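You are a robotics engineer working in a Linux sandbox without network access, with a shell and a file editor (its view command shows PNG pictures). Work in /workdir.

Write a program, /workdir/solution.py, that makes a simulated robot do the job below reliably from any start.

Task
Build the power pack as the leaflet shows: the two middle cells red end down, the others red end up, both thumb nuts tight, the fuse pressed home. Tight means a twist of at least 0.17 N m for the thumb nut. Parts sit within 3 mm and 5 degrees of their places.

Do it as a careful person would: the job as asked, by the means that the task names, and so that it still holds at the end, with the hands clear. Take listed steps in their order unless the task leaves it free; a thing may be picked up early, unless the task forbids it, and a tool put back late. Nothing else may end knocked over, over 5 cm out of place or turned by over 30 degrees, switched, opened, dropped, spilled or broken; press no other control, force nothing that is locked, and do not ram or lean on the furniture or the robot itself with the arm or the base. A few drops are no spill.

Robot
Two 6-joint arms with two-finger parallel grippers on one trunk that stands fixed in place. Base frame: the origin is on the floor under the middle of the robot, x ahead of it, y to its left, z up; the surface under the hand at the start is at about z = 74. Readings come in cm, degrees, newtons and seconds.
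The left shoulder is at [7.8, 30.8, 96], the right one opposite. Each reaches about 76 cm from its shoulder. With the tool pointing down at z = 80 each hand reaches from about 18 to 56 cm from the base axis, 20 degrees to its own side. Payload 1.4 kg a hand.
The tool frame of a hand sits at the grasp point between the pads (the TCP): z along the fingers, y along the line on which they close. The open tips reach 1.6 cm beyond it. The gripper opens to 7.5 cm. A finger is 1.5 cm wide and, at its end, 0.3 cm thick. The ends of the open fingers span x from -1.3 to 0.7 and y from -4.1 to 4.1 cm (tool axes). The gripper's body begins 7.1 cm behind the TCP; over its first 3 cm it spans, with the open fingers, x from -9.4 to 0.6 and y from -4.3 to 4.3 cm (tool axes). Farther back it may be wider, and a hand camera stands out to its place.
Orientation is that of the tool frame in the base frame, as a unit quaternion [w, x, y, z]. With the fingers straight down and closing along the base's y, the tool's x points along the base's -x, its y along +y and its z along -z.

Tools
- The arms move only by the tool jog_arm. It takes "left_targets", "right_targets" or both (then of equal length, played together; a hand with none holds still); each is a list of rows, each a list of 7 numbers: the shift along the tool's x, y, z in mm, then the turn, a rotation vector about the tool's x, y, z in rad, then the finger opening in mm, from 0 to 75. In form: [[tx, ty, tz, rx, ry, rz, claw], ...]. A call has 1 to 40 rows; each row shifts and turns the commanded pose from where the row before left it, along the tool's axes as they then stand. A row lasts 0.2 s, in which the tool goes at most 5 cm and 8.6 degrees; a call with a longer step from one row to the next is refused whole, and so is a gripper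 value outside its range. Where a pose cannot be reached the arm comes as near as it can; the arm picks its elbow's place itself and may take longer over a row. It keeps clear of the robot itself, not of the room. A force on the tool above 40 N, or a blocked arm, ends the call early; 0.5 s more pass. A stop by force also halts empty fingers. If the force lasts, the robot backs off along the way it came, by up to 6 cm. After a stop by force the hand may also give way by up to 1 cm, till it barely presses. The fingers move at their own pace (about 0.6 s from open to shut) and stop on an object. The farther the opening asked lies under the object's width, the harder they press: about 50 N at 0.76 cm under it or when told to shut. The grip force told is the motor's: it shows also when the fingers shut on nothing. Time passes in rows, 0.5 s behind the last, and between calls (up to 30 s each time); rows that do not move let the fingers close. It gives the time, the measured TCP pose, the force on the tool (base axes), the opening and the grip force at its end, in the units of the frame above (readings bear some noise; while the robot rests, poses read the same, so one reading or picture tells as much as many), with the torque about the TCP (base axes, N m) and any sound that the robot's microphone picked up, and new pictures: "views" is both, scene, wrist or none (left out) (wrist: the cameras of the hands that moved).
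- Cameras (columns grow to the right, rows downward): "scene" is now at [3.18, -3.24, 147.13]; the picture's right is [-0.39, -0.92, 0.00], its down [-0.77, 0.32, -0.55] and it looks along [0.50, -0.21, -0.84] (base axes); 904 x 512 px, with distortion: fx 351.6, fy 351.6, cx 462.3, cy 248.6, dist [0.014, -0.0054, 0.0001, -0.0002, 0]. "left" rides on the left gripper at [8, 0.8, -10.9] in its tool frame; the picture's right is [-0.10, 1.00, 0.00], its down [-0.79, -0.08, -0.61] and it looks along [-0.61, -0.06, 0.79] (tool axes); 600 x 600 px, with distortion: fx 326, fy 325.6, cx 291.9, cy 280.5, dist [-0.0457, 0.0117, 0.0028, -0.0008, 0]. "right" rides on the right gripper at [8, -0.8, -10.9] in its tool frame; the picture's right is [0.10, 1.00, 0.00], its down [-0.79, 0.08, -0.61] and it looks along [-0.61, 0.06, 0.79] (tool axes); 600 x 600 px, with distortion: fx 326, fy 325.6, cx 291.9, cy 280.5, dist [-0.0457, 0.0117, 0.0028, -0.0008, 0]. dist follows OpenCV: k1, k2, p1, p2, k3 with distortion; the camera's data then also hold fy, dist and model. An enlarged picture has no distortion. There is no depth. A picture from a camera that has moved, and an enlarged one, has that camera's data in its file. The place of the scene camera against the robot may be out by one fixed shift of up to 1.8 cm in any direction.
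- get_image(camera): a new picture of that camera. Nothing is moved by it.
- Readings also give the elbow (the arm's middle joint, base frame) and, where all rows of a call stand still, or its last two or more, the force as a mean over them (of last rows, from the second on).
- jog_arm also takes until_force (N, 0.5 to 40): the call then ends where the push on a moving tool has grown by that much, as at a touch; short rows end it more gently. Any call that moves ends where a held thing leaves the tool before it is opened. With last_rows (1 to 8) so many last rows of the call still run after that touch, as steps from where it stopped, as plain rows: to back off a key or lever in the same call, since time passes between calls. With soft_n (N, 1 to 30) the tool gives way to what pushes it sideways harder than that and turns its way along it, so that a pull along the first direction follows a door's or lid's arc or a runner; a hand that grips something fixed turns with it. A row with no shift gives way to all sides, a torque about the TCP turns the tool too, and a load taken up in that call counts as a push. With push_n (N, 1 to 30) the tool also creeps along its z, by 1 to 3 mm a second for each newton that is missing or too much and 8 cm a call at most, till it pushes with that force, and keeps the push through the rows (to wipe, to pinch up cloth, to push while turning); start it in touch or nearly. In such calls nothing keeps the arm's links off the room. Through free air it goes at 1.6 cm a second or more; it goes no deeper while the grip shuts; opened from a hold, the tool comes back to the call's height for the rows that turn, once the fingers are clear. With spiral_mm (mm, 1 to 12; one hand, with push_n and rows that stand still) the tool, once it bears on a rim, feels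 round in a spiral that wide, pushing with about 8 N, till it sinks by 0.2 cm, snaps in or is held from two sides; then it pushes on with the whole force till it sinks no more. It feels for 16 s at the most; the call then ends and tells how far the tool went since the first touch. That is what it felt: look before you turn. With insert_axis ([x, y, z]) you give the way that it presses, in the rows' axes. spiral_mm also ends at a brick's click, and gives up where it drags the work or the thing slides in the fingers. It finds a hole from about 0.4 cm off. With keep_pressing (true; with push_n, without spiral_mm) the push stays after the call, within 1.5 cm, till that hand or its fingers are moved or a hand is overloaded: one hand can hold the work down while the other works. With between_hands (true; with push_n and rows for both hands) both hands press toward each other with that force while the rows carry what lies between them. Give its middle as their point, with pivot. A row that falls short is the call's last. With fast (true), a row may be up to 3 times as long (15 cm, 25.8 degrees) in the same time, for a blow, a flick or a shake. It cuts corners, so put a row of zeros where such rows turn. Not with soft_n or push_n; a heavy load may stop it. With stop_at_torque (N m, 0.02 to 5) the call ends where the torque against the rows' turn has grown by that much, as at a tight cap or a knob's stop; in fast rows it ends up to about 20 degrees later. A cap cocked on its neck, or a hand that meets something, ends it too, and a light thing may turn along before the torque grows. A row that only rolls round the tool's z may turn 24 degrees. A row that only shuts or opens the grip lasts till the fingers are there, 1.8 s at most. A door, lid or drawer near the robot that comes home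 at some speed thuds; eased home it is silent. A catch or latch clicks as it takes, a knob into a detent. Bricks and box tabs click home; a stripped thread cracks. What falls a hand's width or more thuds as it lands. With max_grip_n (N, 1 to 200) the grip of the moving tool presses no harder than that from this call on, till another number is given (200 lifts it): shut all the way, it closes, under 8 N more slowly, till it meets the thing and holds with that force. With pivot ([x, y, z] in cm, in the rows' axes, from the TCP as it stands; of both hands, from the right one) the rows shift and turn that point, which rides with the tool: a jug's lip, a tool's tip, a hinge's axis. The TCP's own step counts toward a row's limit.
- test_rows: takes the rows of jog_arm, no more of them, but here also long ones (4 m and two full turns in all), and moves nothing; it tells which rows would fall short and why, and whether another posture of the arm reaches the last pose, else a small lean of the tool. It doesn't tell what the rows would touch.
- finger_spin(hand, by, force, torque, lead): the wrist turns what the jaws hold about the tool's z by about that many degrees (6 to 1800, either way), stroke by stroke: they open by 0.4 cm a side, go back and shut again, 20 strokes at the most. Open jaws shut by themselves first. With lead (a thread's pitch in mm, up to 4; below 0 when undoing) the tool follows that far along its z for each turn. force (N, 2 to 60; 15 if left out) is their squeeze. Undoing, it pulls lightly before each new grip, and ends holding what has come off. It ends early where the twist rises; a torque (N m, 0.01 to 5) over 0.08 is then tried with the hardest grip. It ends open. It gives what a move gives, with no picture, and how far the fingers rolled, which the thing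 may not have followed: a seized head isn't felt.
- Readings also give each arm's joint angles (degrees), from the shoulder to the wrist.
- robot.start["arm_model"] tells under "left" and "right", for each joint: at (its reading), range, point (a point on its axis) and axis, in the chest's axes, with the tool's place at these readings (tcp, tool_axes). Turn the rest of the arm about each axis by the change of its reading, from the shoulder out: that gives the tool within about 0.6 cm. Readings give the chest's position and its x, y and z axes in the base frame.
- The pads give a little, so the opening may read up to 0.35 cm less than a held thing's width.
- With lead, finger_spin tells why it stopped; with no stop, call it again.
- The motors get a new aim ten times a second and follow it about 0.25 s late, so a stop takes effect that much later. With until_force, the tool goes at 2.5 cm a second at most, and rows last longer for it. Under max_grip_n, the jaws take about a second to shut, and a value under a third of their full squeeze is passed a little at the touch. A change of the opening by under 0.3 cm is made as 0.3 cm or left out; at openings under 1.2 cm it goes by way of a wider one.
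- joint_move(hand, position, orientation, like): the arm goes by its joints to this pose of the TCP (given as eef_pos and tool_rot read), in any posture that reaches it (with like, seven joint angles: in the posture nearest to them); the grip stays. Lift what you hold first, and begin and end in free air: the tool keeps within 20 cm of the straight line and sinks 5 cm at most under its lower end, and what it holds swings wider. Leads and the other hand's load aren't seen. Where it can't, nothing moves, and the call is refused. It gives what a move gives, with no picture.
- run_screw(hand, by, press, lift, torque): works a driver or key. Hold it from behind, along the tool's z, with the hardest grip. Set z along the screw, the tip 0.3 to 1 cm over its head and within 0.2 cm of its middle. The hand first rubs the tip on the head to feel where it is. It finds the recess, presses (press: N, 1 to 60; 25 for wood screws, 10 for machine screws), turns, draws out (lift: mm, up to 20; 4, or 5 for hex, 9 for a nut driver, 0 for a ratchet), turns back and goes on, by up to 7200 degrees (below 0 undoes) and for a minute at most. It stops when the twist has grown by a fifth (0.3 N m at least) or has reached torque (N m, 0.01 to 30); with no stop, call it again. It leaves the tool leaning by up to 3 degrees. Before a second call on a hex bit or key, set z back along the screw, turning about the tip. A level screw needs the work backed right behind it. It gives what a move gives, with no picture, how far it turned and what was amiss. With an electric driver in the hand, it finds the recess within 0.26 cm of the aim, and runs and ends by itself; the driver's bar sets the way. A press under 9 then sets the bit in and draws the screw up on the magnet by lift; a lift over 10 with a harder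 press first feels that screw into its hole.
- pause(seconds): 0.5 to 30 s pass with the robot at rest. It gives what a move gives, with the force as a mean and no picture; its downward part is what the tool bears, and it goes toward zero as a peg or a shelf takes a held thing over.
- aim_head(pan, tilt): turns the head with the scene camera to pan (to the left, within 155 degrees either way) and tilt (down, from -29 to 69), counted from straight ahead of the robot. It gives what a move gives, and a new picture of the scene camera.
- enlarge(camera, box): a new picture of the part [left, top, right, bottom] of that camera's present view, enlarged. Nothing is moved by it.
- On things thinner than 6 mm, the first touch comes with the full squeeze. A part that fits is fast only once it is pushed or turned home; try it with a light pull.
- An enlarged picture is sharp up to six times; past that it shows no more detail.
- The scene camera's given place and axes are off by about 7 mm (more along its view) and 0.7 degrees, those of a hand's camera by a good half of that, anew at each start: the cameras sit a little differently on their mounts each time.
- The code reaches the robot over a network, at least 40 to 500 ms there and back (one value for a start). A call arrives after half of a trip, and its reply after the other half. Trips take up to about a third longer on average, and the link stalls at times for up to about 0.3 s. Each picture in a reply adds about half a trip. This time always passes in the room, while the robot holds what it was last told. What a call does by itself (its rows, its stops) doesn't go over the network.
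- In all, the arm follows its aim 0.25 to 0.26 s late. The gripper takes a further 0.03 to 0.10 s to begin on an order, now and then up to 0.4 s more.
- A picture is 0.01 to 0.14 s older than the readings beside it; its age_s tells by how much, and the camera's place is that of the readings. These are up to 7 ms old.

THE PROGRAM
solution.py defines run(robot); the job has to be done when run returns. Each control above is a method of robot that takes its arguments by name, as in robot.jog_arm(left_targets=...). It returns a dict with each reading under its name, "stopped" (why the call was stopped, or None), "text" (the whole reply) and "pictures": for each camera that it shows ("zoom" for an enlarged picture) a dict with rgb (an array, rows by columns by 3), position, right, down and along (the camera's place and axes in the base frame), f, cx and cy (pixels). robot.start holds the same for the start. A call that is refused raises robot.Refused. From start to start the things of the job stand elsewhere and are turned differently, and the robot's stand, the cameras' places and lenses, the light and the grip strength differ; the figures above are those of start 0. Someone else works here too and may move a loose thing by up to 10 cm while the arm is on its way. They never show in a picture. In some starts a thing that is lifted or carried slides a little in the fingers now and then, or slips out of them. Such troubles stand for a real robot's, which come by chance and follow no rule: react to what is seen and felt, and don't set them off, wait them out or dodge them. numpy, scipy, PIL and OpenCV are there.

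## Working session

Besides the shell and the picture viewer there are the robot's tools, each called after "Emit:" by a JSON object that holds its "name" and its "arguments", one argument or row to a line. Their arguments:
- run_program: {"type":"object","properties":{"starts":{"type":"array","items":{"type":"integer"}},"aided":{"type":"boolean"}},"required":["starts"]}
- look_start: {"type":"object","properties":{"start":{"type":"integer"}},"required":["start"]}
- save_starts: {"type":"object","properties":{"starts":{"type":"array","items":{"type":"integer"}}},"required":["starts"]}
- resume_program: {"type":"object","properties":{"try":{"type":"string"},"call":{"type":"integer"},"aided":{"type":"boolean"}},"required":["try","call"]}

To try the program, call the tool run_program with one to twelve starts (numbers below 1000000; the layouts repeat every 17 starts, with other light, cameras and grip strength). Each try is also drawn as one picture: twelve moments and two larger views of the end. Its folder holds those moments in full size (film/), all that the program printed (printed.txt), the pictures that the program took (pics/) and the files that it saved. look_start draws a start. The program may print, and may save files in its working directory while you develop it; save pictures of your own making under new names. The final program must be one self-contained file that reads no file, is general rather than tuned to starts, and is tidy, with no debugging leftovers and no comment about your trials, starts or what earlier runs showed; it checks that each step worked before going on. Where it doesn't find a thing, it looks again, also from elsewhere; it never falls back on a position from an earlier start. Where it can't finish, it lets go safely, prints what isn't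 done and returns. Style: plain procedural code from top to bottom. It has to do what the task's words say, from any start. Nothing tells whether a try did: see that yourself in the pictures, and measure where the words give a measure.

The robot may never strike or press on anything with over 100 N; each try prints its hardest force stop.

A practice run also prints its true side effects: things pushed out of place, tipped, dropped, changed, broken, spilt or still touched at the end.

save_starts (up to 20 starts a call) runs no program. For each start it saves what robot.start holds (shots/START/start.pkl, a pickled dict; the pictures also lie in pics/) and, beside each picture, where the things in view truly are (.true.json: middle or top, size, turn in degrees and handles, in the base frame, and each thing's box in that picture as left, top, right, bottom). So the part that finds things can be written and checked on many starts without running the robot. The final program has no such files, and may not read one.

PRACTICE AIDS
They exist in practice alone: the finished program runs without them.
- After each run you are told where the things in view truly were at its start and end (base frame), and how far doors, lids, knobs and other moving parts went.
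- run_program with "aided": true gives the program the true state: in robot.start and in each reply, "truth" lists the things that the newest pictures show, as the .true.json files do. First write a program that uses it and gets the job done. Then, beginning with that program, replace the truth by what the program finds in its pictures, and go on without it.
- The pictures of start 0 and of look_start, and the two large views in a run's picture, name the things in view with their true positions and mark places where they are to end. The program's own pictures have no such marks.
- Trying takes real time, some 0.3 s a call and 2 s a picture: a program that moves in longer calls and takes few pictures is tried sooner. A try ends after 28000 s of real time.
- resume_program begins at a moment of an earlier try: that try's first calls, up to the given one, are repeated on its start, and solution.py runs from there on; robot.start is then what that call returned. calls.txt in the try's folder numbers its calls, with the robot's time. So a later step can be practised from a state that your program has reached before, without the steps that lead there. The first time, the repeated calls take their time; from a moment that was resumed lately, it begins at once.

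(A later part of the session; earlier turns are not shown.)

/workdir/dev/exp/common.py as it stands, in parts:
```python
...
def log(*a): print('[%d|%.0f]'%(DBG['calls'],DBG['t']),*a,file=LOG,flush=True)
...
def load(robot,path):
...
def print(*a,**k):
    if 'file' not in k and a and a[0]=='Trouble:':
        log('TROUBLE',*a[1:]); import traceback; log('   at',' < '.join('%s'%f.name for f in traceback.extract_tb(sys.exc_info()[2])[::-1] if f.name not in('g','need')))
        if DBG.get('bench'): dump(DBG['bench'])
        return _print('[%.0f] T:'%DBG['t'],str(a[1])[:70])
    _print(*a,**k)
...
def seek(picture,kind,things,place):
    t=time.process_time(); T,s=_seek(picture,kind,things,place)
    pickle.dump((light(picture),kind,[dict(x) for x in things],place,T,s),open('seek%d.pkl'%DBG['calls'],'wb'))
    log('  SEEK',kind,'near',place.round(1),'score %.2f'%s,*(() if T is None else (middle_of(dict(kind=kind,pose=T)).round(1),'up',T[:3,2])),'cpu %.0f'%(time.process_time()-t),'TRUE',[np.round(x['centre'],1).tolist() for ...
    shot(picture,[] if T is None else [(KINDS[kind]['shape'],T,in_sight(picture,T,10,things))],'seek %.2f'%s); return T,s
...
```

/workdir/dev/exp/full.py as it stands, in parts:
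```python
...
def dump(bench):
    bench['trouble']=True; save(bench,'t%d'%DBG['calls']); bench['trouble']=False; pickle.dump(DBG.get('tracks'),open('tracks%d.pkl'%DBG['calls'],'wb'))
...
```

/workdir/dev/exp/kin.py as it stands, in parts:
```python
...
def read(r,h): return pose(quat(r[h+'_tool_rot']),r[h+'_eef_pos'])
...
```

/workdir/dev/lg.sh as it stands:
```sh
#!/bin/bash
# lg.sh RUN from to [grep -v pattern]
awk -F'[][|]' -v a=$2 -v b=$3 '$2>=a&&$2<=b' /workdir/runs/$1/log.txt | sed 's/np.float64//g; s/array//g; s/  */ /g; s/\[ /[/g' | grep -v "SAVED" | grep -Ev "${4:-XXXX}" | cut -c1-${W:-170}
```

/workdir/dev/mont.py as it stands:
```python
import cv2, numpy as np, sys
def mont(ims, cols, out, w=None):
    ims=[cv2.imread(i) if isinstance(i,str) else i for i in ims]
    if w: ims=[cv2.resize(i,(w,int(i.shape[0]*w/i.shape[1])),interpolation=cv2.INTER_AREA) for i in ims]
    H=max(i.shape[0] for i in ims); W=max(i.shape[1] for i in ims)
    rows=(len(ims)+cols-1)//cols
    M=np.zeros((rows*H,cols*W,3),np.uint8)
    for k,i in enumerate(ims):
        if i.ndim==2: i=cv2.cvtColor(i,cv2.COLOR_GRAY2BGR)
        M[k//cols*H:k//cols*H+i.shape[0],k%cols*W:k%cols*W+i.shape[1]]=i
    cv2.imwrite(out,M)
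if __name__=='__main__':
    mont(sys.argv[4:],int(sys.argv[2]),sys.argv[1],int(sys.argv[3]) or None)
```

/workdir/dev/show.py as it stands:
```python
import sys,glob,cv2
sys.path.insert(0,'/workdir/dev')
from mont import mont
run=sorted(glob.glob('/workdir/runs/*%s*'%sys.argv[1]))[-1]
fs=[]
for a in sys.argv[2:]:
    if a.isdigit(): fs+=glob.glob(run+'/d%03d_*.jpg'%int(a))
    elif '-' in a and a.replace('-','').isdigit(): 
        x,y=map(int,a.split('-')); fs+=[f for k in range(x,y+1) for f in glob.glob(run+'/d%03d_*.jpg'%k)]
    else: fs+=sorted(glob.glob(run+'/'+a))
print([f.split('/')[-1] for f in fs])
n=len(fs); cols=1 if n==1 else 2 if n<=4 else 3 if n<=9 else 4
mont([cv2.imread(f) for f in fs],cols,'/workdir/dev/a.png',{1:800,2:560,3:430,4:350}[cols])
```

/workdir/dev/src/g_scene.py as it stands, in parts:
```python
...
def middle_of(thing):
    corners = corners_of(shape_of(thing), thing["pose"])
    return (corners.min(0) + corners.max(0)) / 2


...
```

```bash
cd /workdir/dev; grep -n "wide cap" /workdir/runs/046_start13/log.txt | head -2; grep -n "SAVED s8" /workdir/runs/046_start1[36]/log.txt; ls /workdir/runs/046_start13/*.pkl | xargs -n1 basename | tr '\n' ' '; echo; ls /workdir/runs/046_start16/*.pkl | xargs -n1 basename | tr '\n' ' '
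```

```text
12:[29|70]   found [('board', [34.3, -24.2, 75.8]), ('rest', [45.8, -28.0, 75.0]), ('wide cap', [29.5, -39.4, 74.7]), ('narrow cap', [61.9, -37.1, 74.6]), ('cell', [56.6, 9.3, 77.4]), ('cell', [28.0, -7.9, 77.5]), ('cell', [48.3, 7.1, 77.4]), ('cell', [43.4, 12.3, 77.4]), ('cell', [48.8, 11.8, 77.4]), ('cell', [43.8, 16.9, 77.4]), ('holder', [45.9, 12.0, 74.9]), ('frame', [30.5, 8.7, 74.5]), ('fuse', [52.9, -19.1, 74.4]), ('nut', [36.5, -12.3, 74.7]), ('nut', [34.5, -3.1, 74.7])] missing []
53:[84|193]   locate wide cap True [0.92] moved [-0.04  0.06  0.12] turn [-0.05  0.02  0.05] at [ 29.49 -39.3   74.16]
/workdir/runs/046_start13/log.txt:368:[508|1156] SAVED s8 call 508
/workdir/runs/046_start16/log.txt:349:[450|1015] SAVED s8 call 450
ov176.pkl ov206.pkl ov262.pkl ov364.pkl ov536.pkl ov645.pkl ov7.pkl ov777.pkl ov84.pkl ov932.pkl s0.pkl s1.pkl s2.pkl s3.pkl s4.pkl s5.pkl s6.pkl s7.pkl s8.pkl seek180.pkl seek266.pkl seek368.pkl seek369.pkl seek375.pkl seek376.pkl seek395.pkl seek396.pkl seek411.pkl seek412.pkl seek417.pkl seek418.pkl seek426.pkl seek427.pkl seek437.pkl seek441.pkl seek446.pkl seek450.pkl seek451.pkl seek461.pkl seek468.pkl seek469.pkl seek473.pkl seek474.pkl seek540.pkl seek546.pkl seek552.pkl seek566.pkl seek572.pkl seek594.pkl t164.pkl t194.pkl t250.pkl t352.pkl t523.pkl t634.pkl t72.pkl t765.pkl t921.pkl t934.pkl tracks164.pkl tracks194.pkl tracks250.pkl tracks352.pkl tracks523.pkl tracks634.pkl tracks72.pkl tracks765.pkl tracks921.pkl tracks934.pkl wide178.pkl wide208.pkl wide264.pkl wide366.pkl wide373.pkl wide379.pkl wide386.pkl wide393.pkl wide398.pkl wide406.pkl wide409.pkl wide415.pkl wide420.pkl wide424.pkl wide429.pkl wide435.pkl wide439.pkl wide444.pkl wide448.pkl wide454.pkl wide459.pkl wide466.pkl wide471.pkl wide478.pkl wide483.pkl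 wide538.pkl wide544.pkl wide550.pkl wide557.pkl wide564.pkl wide570.pkl wide579.pkl wide588.pkl wide592.pkl wide86.pkl 
ov133.pkl ov189.pkl ov256.pkl ov303.pkl ov396.pkl ov477.pkl ov508.pkl ov533.pkl ov542.pkl ov59.pkl ov7.pkl s0.pkl s1.pkl s2.pkl s3.pkl s4.pkl s5.pkl s6.pkl s7.pkl s8.pkl seek137.pkl seek193.pkl seek260.pkl seek401.pkl seek402.pkl seek406.pkl seek407.pkl seek411.pkl seek412.pkl seek416.pkl seek417.pkl seek421.pkl seek486.pkl seek517.pkl t121.pkl t177.pkl t244.pkl t291.pkl t384.pkl t465.pkl t47.pkl t497.pkl t522.pkl t533.pkl t542.pkl tracks121.pkl tracks177.pkl tracks244.pkl tracks291.pkl tracks384.pkl tracks465.pkl tracks47.pkl tracks497.pkl tracks522.pkl tracks533.pkl tracks542.pkl wide135.pkl wide191.pkl wide258.pkl wide305.pkl wide399.pkl wide404.pkl wide409.pkl wide414.pkl wide419.pkl wide479.pkl wide484.pkl wide510.pkl wide515.pkl wide61.pkl 
```

```bash
cd /workdir/dev; W=210 ./lg.sh 046_start13 508 640 "trim|renew|pack score" | head -70; ls /workdir/runs/046_start13/d*_5[2-9]?.jpg | xargs -n1 basename | tr '\n' ' '
```

```text
[508|1156] SEAT frame [-0.21 -0.05 -0.39] tilt 2.5 [0.65, 0.66, 0.24, 0.7]
[508|1156] == seat_part wide cap
[508|1156] > pick_up wide cap right
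[510|1163] locate wide cap True [1.0] moved [0.02 -0.15 0.04] turn [0.69 -0.31 0.12] at [29.55 -39.52 74.09]
[513|1170] grasp right wide cap lean 0 miss [-0.22 0.18 -0.1 -0.24 -0.04 0.16] w 5.85 q [-30. 24. 133. 23. 0. 54.]
[515|1172] hold wide cap score [0.28, 1.0] change [0.1 0.04 -0.01 -0.25 -0.06 0.1 ] vs grip [-0.12 0.04 -0.11 -0.25 -0.1 0.1 ] w 5.85
[518|1180] hold wide cap score [0.99] change [0. 0. -0. 0. 0. -0.] vs grip [-0.12 0.04 -0.11 -0.25 -0.1 0.1 ] w 5.85
[522|1188] INJECT down wide cap row 4 of 12 [40.7 -9.5 84. ]
[523|1190] TROUBLE something has slipped out of the right hand
[523|1190] at drive < hover < enter < enter < place_part < seat_part < persist
[523|1190] > clear_hands
[531|1202] > survey
[536|1204] locate board True [0.97] moved [-0.06 0.19 0.36] turn [0.17 -0.72 -0.7 ] at [32.92 -30.8 74.35]
[536|1204] locate rest True [0.89] moved [-0.04 0.03 0.1 ] turn [-0.06 0.76 0.44] at [45.8 -28. 74.11]
[536|1204] locate narrow cap True [1.0] moved [0.01 0.01 -0. ] turn [-0.08 -0.04 0.03] at [61.91 -37.11 74. ]
[536|1204] locate holder True [1.0] moved [-0.23 -0. 0.1 ] turn [0.1 0.21 -0.62] at [45.62 11.96 74.21]
[536|1204] locate fuse True [0.87] moved [0.03 -0.01 -0.04] turn [-0.04 0.03 0.07] at [52.76 -17.5 74.4 ]
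[536|1204] locate nut True [0.82] moved [0.07 0.23 -0.1 ] turn [0.3 -0.19 4.62] at [29.32 -1.74 74.09]
[536|1204] found [] missing ['wide cap', 'nut']
[539|1212] found [] missing ['wide cap', 'nut']
[540|1212] SEEK wide cap near [42. -8.6 76. ] score 0.99 [41. -9.5 78.9] up [1. -0.03 -0.08] cpu 4 TRUE [[39.5, -9.4, 81.7]]
[542|1224] SIZE wide cap [41. -9.5 78.9] -> [41.22 -8.17 78.17] up [0.99 0.01 -0.16] [0.17, 0.16, 0.14] TRUE []
[545|1227] found [] missing ['wide cap', 'nut']
[546|1227] SEEK wide cap near [38.5 -1.7 76. ] score 0.98 [37.8 -7.1 80.2] up [-0.16 0.79 0.59] cpu 4 TRUE [[39.5, -9.4, 81.7]]
[548|1240] SIZE wide cap [37.8 -7.1 80.2] -> [37.55 -9.04 81.38] up [0.02 0.83 0.56] [0.05, 0.04, 0.04, 0.11] TRUE [[39.5, -9.4, 81.7]]
[551|1244] found [] missing ['wide cap', 'nut']
[552|1244] SEEK wide cap near [42.7 -8.5 76. ] score 0.96 [41.3 -9.5 79. ] up [1. 0.01 0.05] cpu 4 TRUE [[39.5, -9.4, 81.7]]
[554|1256] SIZE wide cap [41.3 -9.5 79. ] -> [41.61 -10.08 78.9 ] up [1. 0.03 0.02] [0.08, 0.03] TRUE [[39.5, -9.4, 81.7]]
[558|1260] found [('wide cap', [56.2, 36.3, 74.6])] missing ['nut']
[561|1271] SIZE wide cap [56.2 36.3 74.6] -> [56.72 38.41 73.94] up [0. -0.01 1. ] [0.04, 0.09, 0.0, 0.01] TRUE []
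[565|1281] found [] missing ['wide cap', 'nut']
[566|1281] SEEK wide cap near [43. -13.8 76. ] score 1.00 [41.8 -12.6 78.5] up [-0.15 0.17 0.97] cpu 4 TRUE [[39.5, -9.4, 81.7]]
[568|1294] SIZE wide cap [41.8 -12.6 78.5] -> [41.81 -12.58 78.46] up [-0.15 0.17 0.97] [0.0, 0.0] TRUE []
[571|1298] found [] missing ['wide cap', 'nut']
[572|1298] SEEK wide cap near [43.2 -8.9 76. ] score 0.98 [43.3 -9.5 77.5] up [-0.26 0.51 -0.82] cpu 5 TRUE [[39.5, -9.4, 81.7]]
[575|1310] SIZE wide cap [43.3 -9.5 77.5] -> [41.91 -9.66 79.15] up [-0.19 0.55 -0.81] [0.05, 0.0, 0.07] TRUE [[39.5, -9.4, 81.7]]
[580|1321] found [('wide cap', [45.1, -11.2, 74.6])] missing ['nut']
[583|1333] SIZE wide cap [45.1 -11.2 74.6] -> [43.35 -10.84 76.51] up [-0. 0. 1.] [0.0, 0.0] TRUE []
[589|1344] found [] missing ['wide cap', 'nut']
[593|1353] found [] missing ['wide cap', 'nut']
[594|1353] SEEK wide cap near [39.7 -9. 76. ] score 0.80 [38.5 -9.9 82. ] up [-0.17 -0.17 -0.97] cpu 6 TRUE [[39.5, -9.4, 81.7]]
[596|1365] SIZE wide cap [38.5 -9.9 82. ] -> [38.43 -9.97 81.84] up [-0. -0. -1.] [0.74, 0.98] TRUE [[39.5, -9.4, 81.7]]
[596|1365] > pick_up wide cap right
[598|1369] locate wide cap True [0.84] moved [0.02 0.09 -0.09] turn [-0.41 5.32 -0.25] at [38.45 -9.88 82.36]
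[601|1376] grasp right wide cap lean 0 miss [-0.05 -0.03 0.05 0.22 -0.11 -0.17] w 5.85 q [34. 46. 77. 63. 1. -13.]
[603|1378] hold wide cap score [0.27, 0.89] change [0.07 0.04 0.06 0.15 -0.52 -0.12] vs grip [0.02 0.04 0.11 0.15 -0.63 -0.12] w 5.85
[603|1378] > put_down right wide cap
[605|1385] hold wide cap score [0.85, 0.89] change [0. -0. -0. 0. -0. -0.] vs grip [0.02 0.04 0.11 0.15 -0.63 -0.12] w 5.85
[608|1392] > pick_up wide cap left
[611|1401] locate wide cap True [1.0] moved [-0.2 0.07 -0.14] turn [0.24 -0.32 0.4 ] at [30.71 6.02 75.27]
[613|1406] grasp left wide cap lean 20 miss [-0.04 0.12 -0.1 -0.05 -0.1 0.2 ] w 5.12 q [-42. 29. 123. 14. 15. 47.]
[615|1408] hold wide cap score [0.89, 1.0] change [0.04 -0. -0. 0.01 -0.24 0.08] vs grip [-0. -0. -0.1 0.01 -0.34 0.08] w 5.12
[615|1408] > hand_over left None
[618|1415] hold wide cap score [0.93, 0.94] change [-0. -0. 0. 0. 0. 0.] vs grip [-0. -0. -0.1 0.01 -0.34 0.08] w 5.12
[624|1429] grasp right wide cap lean -10 miss [0.19 -0.05 0.18 -0.53 0. 0.01] w 5.83 q [20. 13. 138. -51. -59. -7.]
[629|1444] hold wide cap score [0.32, 0.45, 0.46, 0.4, 0.46, 0.39] change [-0.02 0.02 -0.04 -0.48 0.4 0.12] vs grip [0.17 0.02 0.14 -0.48 0.4 0.12] w 5.83
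[632|1450] hold wide cap score [0.36, 0.35, 0.31, 0.27, 0.34, 0.27] change [-0. 0. 0. 0. -0. -0.] vs grip [0.17 0.02 0.14 -0.48 0.4 0.12] w 5.83
[634|1454] hold wide cap score [0.35, 0.36, 0.39, 0.31, 0.33, 0.36] change [-0. -0. 0. 0. 0. 0.] vs grip [0.17 0.02 0.14 -0.48 0.4 0.12] w 5.83
[634|1454] TROUBLE the wide cap is not seen between the fingers
[634|1454] at check_hold < sight < enter < enter < place_part < seat_part < persist
[634|1454] > clear_hands
[640|1466] > survey
d133_536.jpg d134_539.jpg d135_540.jpg d136_542.jpg d137_545.jpg d138_546.jpg d139_548.jpg d140_551.jpg d141_552.jpg d142_554.jpg d143_558.jpg d144_561.jpg d145_565.jpg d146_566.jpg d147_568.jpg d148_571.jpg d149_572.jpg d150_575.jpg d151_580.jpg d152_583.jpg d153_589.jpg d154_593.jpg d155_594.jpg d156_596.jpg d157_598.jpg 
```

```bash
cd /workdir/dev; W=210 ./lg.sh 046_start16 450 640 "trim|renew|pack score" | head -50; ls /workdir/runs/046_start16/d*_4[6-9]?.jpg /workdir/runs/046_start16/d*_5??.jpg | xargs -n1 basename | tr '\n' ' '
```

```text
[450|1015] SEAT frame [0.01 0. -0.01] tilt 0.3 [0.73, 0.74]
[450|1015] == seat_part wide cap
[450|1015] > pick_up wide cap right
[453|1025] locate wide cap True [0.99] moved [-0.48 -0.02 -0.31] turn [0.22 -0.19 0.44] at [46.98 -39.85 73.71]
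[456|1031] grasp right wide cap lean 0 miss [-0.11 -0.01 -0.06 0.1 -0.16 0. ] w 5.84 q [-15. 56. 75. 50. 0. 16.]
[458|1034] hold wide cap score [0.51, 1.0] change [0.05 0.01 0.03 0.12 0.3 -0.06] vs grip [-0.06 0.01 -0.03 0.12 0.14 -0.06] w 5.84
[460|1038] hold wide cap score [0.98] change [-0. -0. 0. 0. 0. -0.] vs grip [-0.06 0.01 -0.03 0.12 0.14 -0.06] w 5.84
[464|1045] INJECT down wide cap row 3 of 12 [38.7 -4.8 84.4]
[465|1047] TROUBLE something has slipped out of the right hand
[465|1047] at drive < hover < enter < enter < place_part < seat_part < persist
[465|1047] > clear_hands
[472|1059] > survey
[477|1060] locate board True [0.93] moved [0.06 -0.03 -0.08] turn [0.03 -0.14 -0.11] at [55.06 -23.78 74.05]
[477|1060] locate rest True [0.93] moved [-0.03 0.02 0.06] turn [0.03 0.14 0.07] at [46.37 -23.91 74.08]
[477|1060] locate narrow cap True [0.99] moved [-0.04 0.05 0.11] turn [0.22 -0.06 -0.12] at [31.7 -38.73 74.13]
[477|1060] locate holder True [1.0] moved [-0.17 0.07 0.19] turn [0.21 0.37 0.12] at [46.46 16.55 74.37]
[477|1060] locate fuse True [0.99] moved [-0.09 0.11 0.28] turn [0.06 0.03 0.15] at [28.26 -31.44 74.78]
[477|1060] locate nut True [0.93] moved [-0.01 0.02 0.05] turn [-0.11 -0.27 -2.56] at [39.09 -24.7 74.05]
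[477|1060] locate nut True [0.88] moved [0.09 0.02 -0.19] turn [0.11 0.06 -3.67] at [38.46 4.01 73.8 ]
[477|1060] found [] missing ['wide cap']
[480|1070] found [('wide cap', [44.5, -3.7, 74.6])] missing []
[482|1075] SIZE wide cap [44.5 -3.7 74.6] -> [42.93 -4.92 76.75] up [-0.01 -0. 1. ] [0.0, 0.0, 0.0] TRUE []
[485|1082] found [] missing ['wide cap']
[486|1082] SEEK wide cap near [40.1 0.2 76. ] score 0.92 [38.7 -4.9 80.3] up [0.09 -0.1 0.99] cpu 5 TRUE [[38.9, -6.2, 81.7]]
[488|1096] SIZE wide cap [38.7 -4.9 80.3] -> [38.42 -7.32 82.01] up [0.06 0.11 0.99] [0.68, 0.65] TRUE [[38.9, -6.2, 81.7]]
[488|1096] > pick_up wide cap right
[490|1100] locate wide cap True [0.61, 0.45] moved [-0.75 -0.41 0.77] turn [8.38 -0.17 4.08] at [37.63 -7.79 82.19]
[497|1116] grasp right wide cap lean 10 miss [0.32 0.05 2.87 -0.39 -0.88 0.21] w 6.62 q [35. 46. 67. 72. 3. 18.]
[497|1116] TROUBLE the fingers did not shut on the wide cap
[497|1116] at grasp < grasp < pick_up < take < fetch < place_part < seat_part < persist
[497|1116] > clear_hands
[503|1127] > survey
[508|1128] locate board True [0.93] moved [0.05 -0.02 -0.06] turn [0.02 -0.12 -0.09] at [55.04 -23.77 74.08]
[508|1128] locate rest True [0.92] moved [-0.02 0.01 0.05] turn [0.04 0.05 0.03] at [46.38 -23.92 74.06]
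[508|1128] locate narrow cap True [0.99] moved [-0.04 0.05 0.11] turn [0.17 -0.08 -0.07] at [31.69 -38.73 74.14]
[508|1128] locate holder True [1.0] moved [-0.17 0.07 0.19] turn [0.21 0.36 0.13] at [46.46 16.55 74.36]
[508|1128] locate fuse True [0.99] moved [-0.09 0.11 0.26] turn [0.01 0. 0.18] at [28.27 -31.45 74.76]
[508|1128] locate nut True [0.97] moved [-0.01 0.02 0.04] turn [-0.09 -0.37 -0.02] at [39.09 -24.7 74.04]
[508|1128] locate nut True [0.88] moved [0.04 0.01 -0.07] turn [0.28 -0.07 1.61] at [38.4 4.01 73.91]
[508|1128] locate wide cap False [0.47] moved [0. 0. 0.] turn [0. 0. 0.] at [37.63 -7.79 82.19]
[508|1128] found [] missing ['wide cap']
[511|1135] found [('wide cap', [44.6, -3.6, 74.6])] missing []
[513|1140] SIZE wide cap [44.6 -3.6 74.6] -> [42.43 -3.49 76.67] up [-0.03 -0.02 1. ] [0.0, 0.0, 0.0] TRUE []
[516|1147] found [] missing ['wide cap']
[517|1147] SEEK wide cap near [40.5 0.6 76. ] score 0.92 [38.7 -5. 80.4] up [0.09 -0.09 0.99] cpu 5 TRUE [[38.9, -6.3, 81.7]]
[519|1160] SIZE wide cap [38.7 -5. 80.4] -> [39.81 -7.06 81.3 ] up [0.03 0.02 1. ] [0.54, 0.61, 0.52] TRUE [[38.9, -6.3, 81.7]]
[519|1160] > pick_up wide cap right
[522|1167] locate wide cap True [0.52, 0.56] moved [-1.4 0.29 -0.1 ] turn [-9.39 -15.43 -4.74] at [38.39 -6.79 80.6 ]
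[522|1167] TROUBLE no wide cap can be picked up
[522|1167] at take < fetch < place_part < seat_part < persist
d098_460.jpg d099_477.jpg d100_480.jpg d101_482.jpg d102_485.jpg d103_486.jpg d104_488.jpg d105_490.jpg d106_508.jpg d107_511.jpg d108_513.jpg d109_516.jpg d110_517.jpg d111_519.jpg d112_522.jpg d113_533.jpg d114_542.jpg 
```

```bash
cd /workdir/dev; python show.py 046_start13 135 138 141 146 149 155 156 157 153; cp a.png b.png; python show.py 046_start16 100 102 103 104 105 106 110 111 112
```

```text
['d135_540.jpg', 'd138_546.jpg', 'd141_552.jpg', 'd146_566.jpg', 'd149_572.jpg', 'd155_594.jpg', 'd156_596.jpg', 'd157_598.jpg', 'd153_589.jpg']
['d100_480.jpg', 'd102_485.jpg', 'd103_486.jpg', 'd104_488.jpg', 'd105_490.jpg', 'd106_508.jpg', 'd110_517.jpg', 'd111_519.jpg', 'd112_522.jpg']
```

View /workdir/dev/b.png

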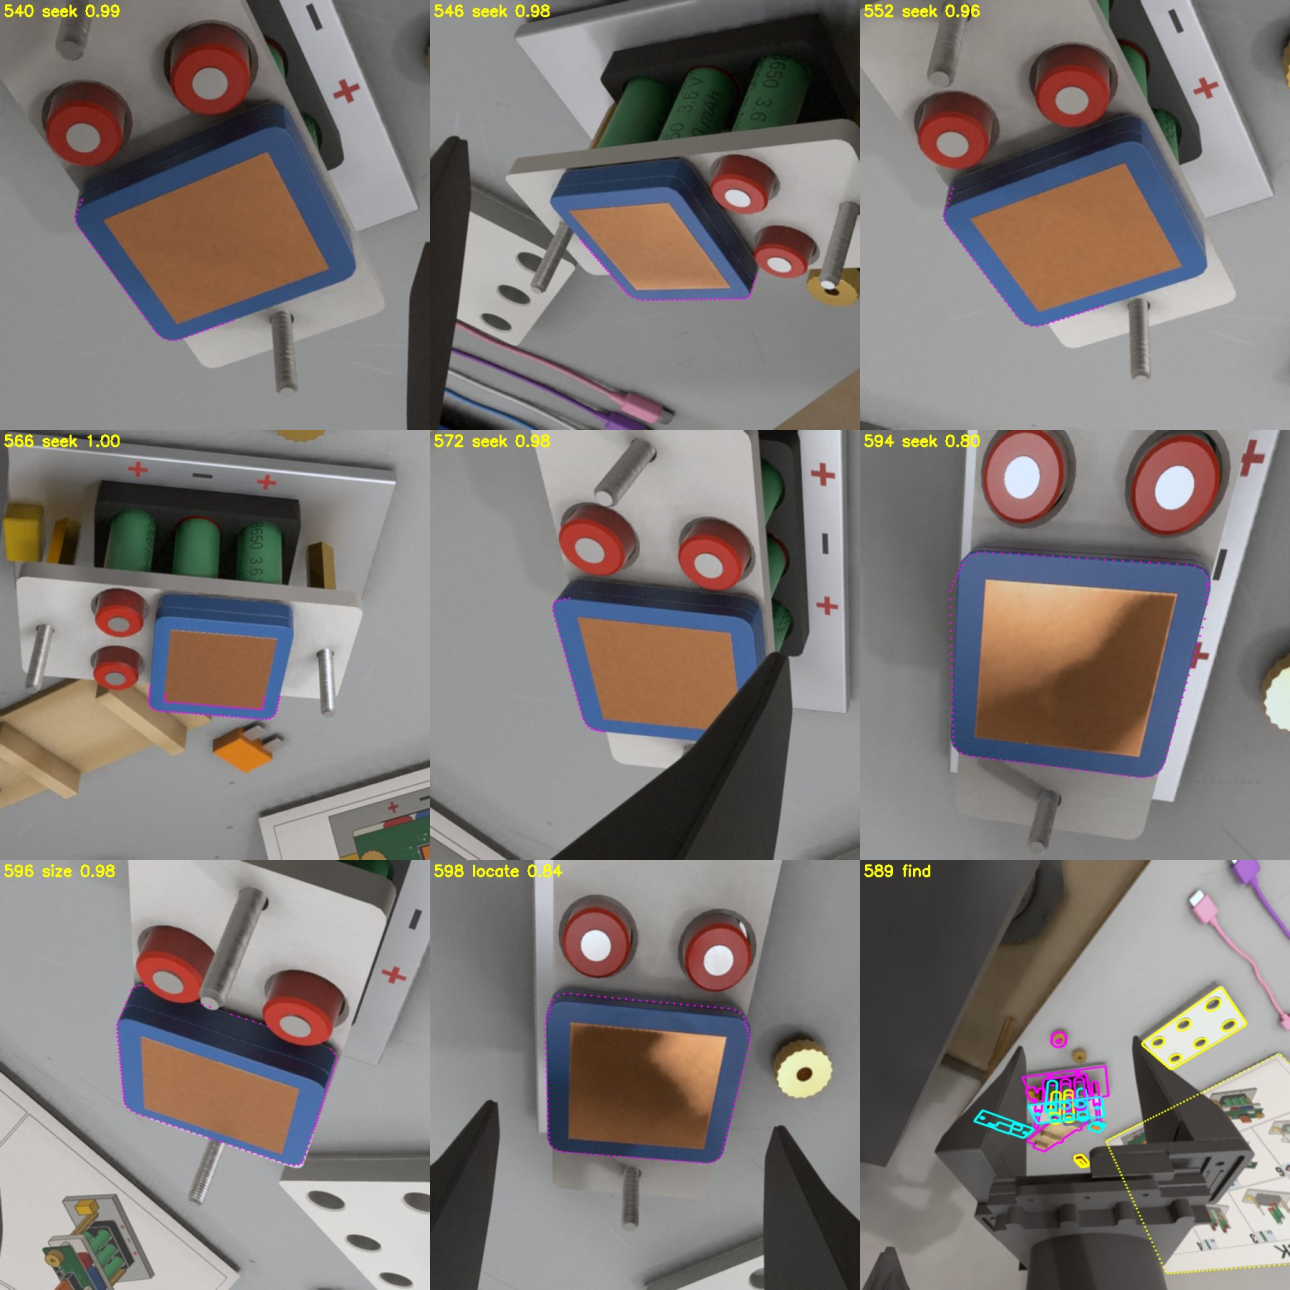

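View /workdir/dev/a.png

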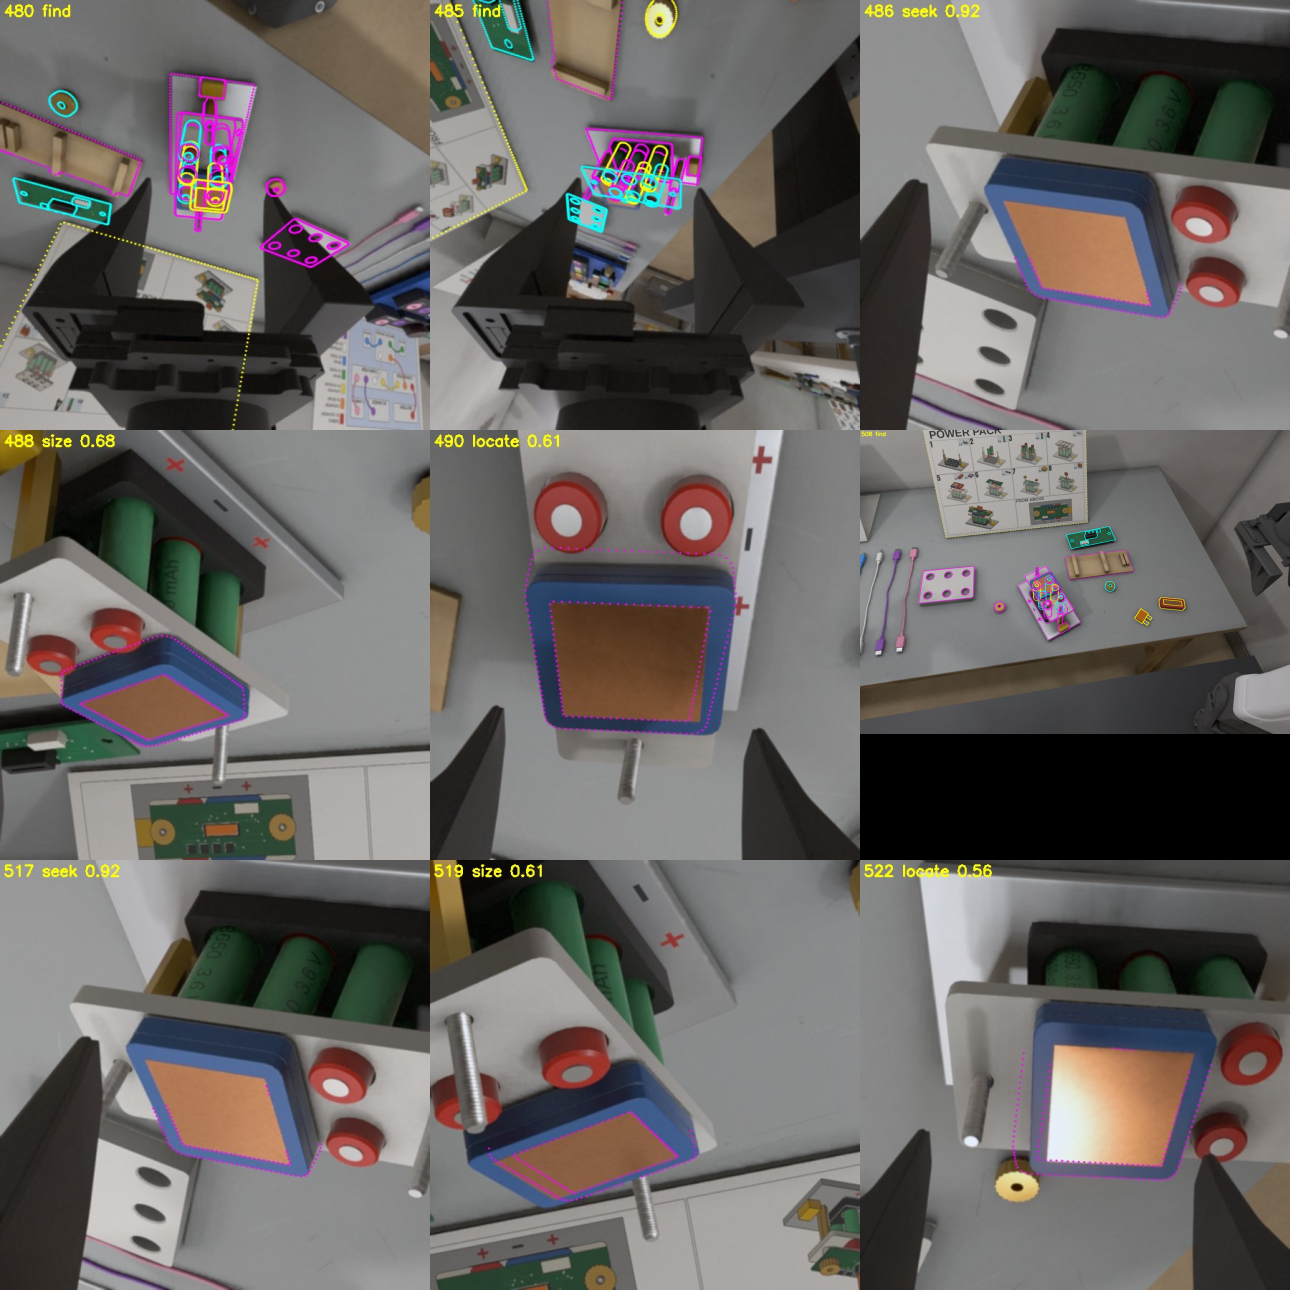

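```bash
cd /workdir/dev; ls /workdir/runs/046_start13/d*_6[0-4]?.jpg | xargs -n1 basename | tr '\n' ' '; python show.py 046_start13 'd*_62[0-9].jpg' 'd*_63[0-4].jpg'; ls /workdir/runs/045*/seek*.pkl /workdir/runs/046*/seek*.pkl | wc -l
```

```text
d158_603.jpg d159_605.jpg d160_611.jpg d161_615.jpg d162_618.jpg d163_629.jpg d164_629.jpg d165_632.jpg d166_632.jpg d167_634.jpg d168_645.jpg d169_648.jpg ['d163_629.jpg', 'd164_629.jpg', 'd165_632.jpg', 'd166_632.jpg', 'd167_634.jpg']
194
```

View /workdir/dev/a.png

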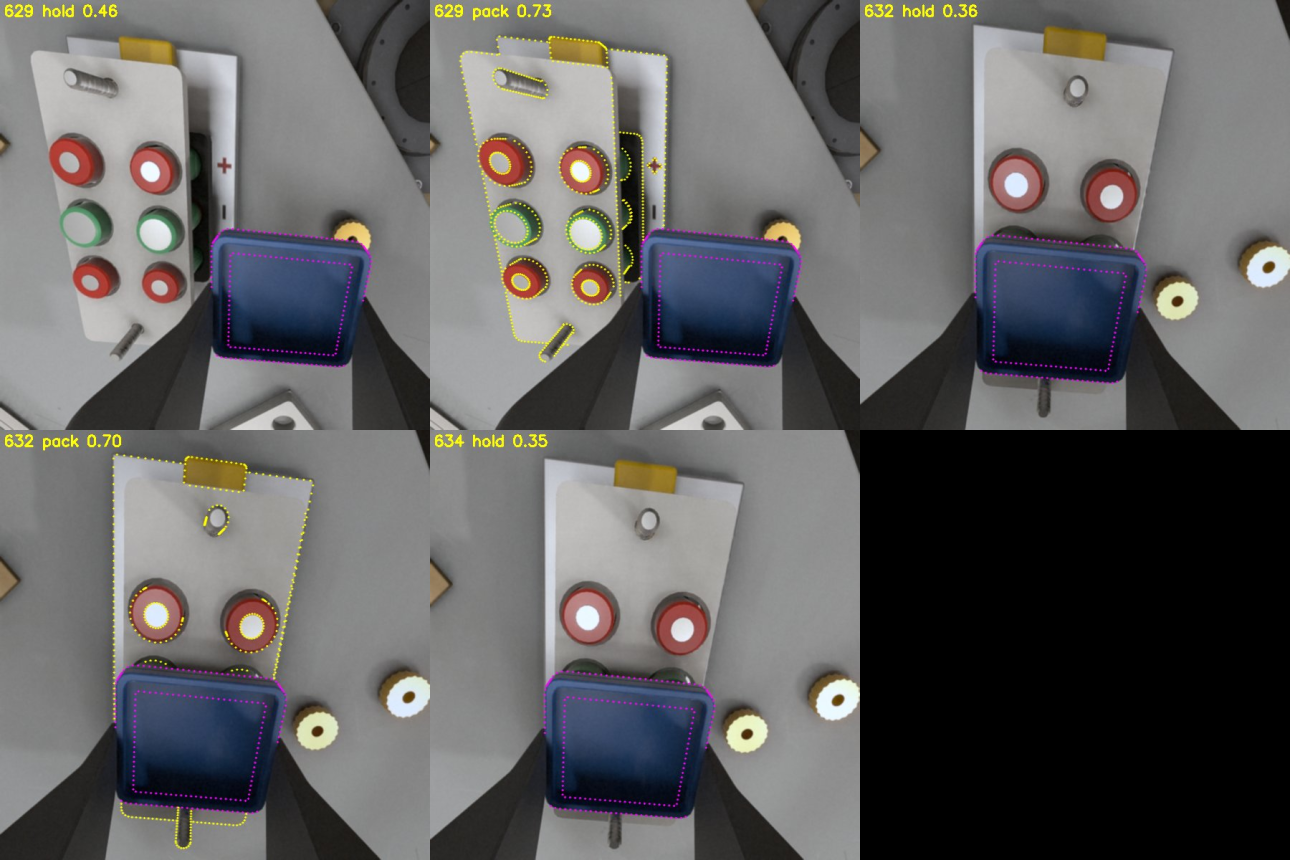

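```bash
cd /workdir/dev; cp -r src src_1045; cat > t_seek2.py <<'EOF'
exec(open('/workdir/dev/lib.py').read())
import re
cases=[]
for f in sorted(glob.glob('/workdir/runs/04[56]*/seek*.pkl')):
    run=f.split('/')[-2]; call=int(re.findall(r'seek(\d+)',f)[0])
    line=[l for l in open(os.path.dirname(f)+'/log.txt') if l.startswith('[%d|'%call) and 'SEEK' in l]
    if not line: continue
    true=eval(line[-1].split('TRUE')[1]); pic,kind,things,place,T,s=pickle.load(open(f,'rb'))
    cases.append((run,call,kind,true,round(s,2),None if T is None else middle_of(dict(kind=kind,pose=T)).round(1)))
import collections
print(collections.Counter((c[0],c[2],bool(c[3])) for c in cases))
for c in cases:
    if c[3] or c[4]>.6: print(*c)
pickle.dump(cases,open('/tmp/cases.pkl','wb'))
EOF
python t_seek2.py | cut -c1-170 | head -90
```

```text
Counter({('045_start11', 'fuse', False): 144, ('046_start13', 'nut', False): 19, ('046_start13', 'wide cap', True): 6, ('045_start11', 'cell', True): 5, ('046_start16', '
045_start11 535 cell [[64.0, -13.4, 74.9]] 0.27 [ 64.7 -11.1  75.6]
045_start11 543 cell [[42.7, -11.1, 78.5], [43.5, -4.6, 75.7]] 0.8 [43.6 -4.1 76.3]
045_start11 651 cell [[42.7, -11.1, 78.5], [39.0, -13.3, 78.5], [34.4, -11.8, 76.7], [42.4, -13.8, 78.5], [34.1, -8.9, 74.9]] 0.84 [ 35.2 -11.6  76.4]
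045_start11 652 cell [[39.0, -13.3, 78.5], [34.4, -11.8, 76.7], [34.1, -8.9, 74.9]] 0.53 [34.2 -9.5 77. ]
045_start11 653 cell [[64.0, -13.4, 74.9]] 0.78 [ 65.4 -12.7  74.5]
045_start12 105 cell [[38.6, -9.0, 77.4]] 0.81 [38.2 -9.2 76.8]
046_start13 180 cell [[38.4, -10.0, 78.5], [40.8, -12.4, 78.5], [42.6, -10.5, 78.5]] 0.95 [ 41.5 -11.1  78.2]
046_start13 266 cell [[41.7, -16.5, 76.3], [40.2, -8.2, 78.5], [38.4, -10.0, 78.5], [40.8, -12.4, 78.5], [42.6, -10.5, 78.5]] 0.88 [ 39.5 -17.2  77.6]
046_start13 369 nut [[35.5, -2.7, 74.7], [30.4, -1.4, 74.7]] 0.54 [33.9 -4.2 75.2]
046_start13 396 nut [[35.5, -2.7, 74.7], [30.4, -1.4, 74.7]] 0.59 [34.2 -4.6 74.7]
046_start13 451 nut [[35.5, -2.7, 74.7], [30.4, -1.4, 74.7]] 0.54 [33.9 -4.7 75.2]
046_start13 540 wide cap [[39.5, -9.4, 81.7]] 0.99 [41.  -9.5 78.9]
046_start13 546 wide cap [[39.5, -9.4, 81.7]] 0.98 [37.8 -7.1 80.2]
046_start13 552 wide cap [[39.5, -9.4, 81.7]] 0.96 [41.3 -9.5 79. ]
046_start13 566 wide cap [[39.5, -9.4, 81.7]] 1.0 [ 41.8 -12.6  78.5]
046_start13 572 wide cap [[39.5, -9.4, 81.7]] 0.98 [43.3 -9.5 77.5]
046_start13 594 wide cap [[39.5, -9.4, 81.7]] 0.8 [38.5 -9.9 82. ]
046_start16 137 cell [[29.3, 1.0, 74.9]] 0.82 [29.2  0.5 74.4]
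046_start16 193 cell [[59.1, 6.6, 74.9]] 0.84 [60.   4.9 74.4]
046_start16 260 cell [[40.2, -5.2, 79.0], [40.9, -7.7, 78.6], [37.2, -5.2, 78.5], [38.3, -8.4, 78.5]] 0.92 [40.  -6.2 78.5]
046_start16 401 frame [[37.1, -4.6, 82.5]] 0.24 [39.6 -5.5 85.6]
046_start16 407 frame [[37.1, -4.6, 82.5]] 0.31 [35.  -3.5 84.9]
046_start16 411 frame [[37.1, -4.6, 82.5]] 0.2 [44.3 -4.5 82.4]
046_start16 417 frame [[37.1, -4.6, 82.5]] 0.21 [31.6 -4.9 84.2]
046_start16 421 frame [[37.1, -4.6, 82.5]] 0.98 [36.7 -5.6 82.6]
046_start16 486 wide cap [[38.9, -6.2, 81.7]] 0.92 [38.7 -4.9 80.3]
046_start16 517 wide cap [[38.9, -6.3, 81.7]] 0.92 [38.7 -5.  80.4]
```

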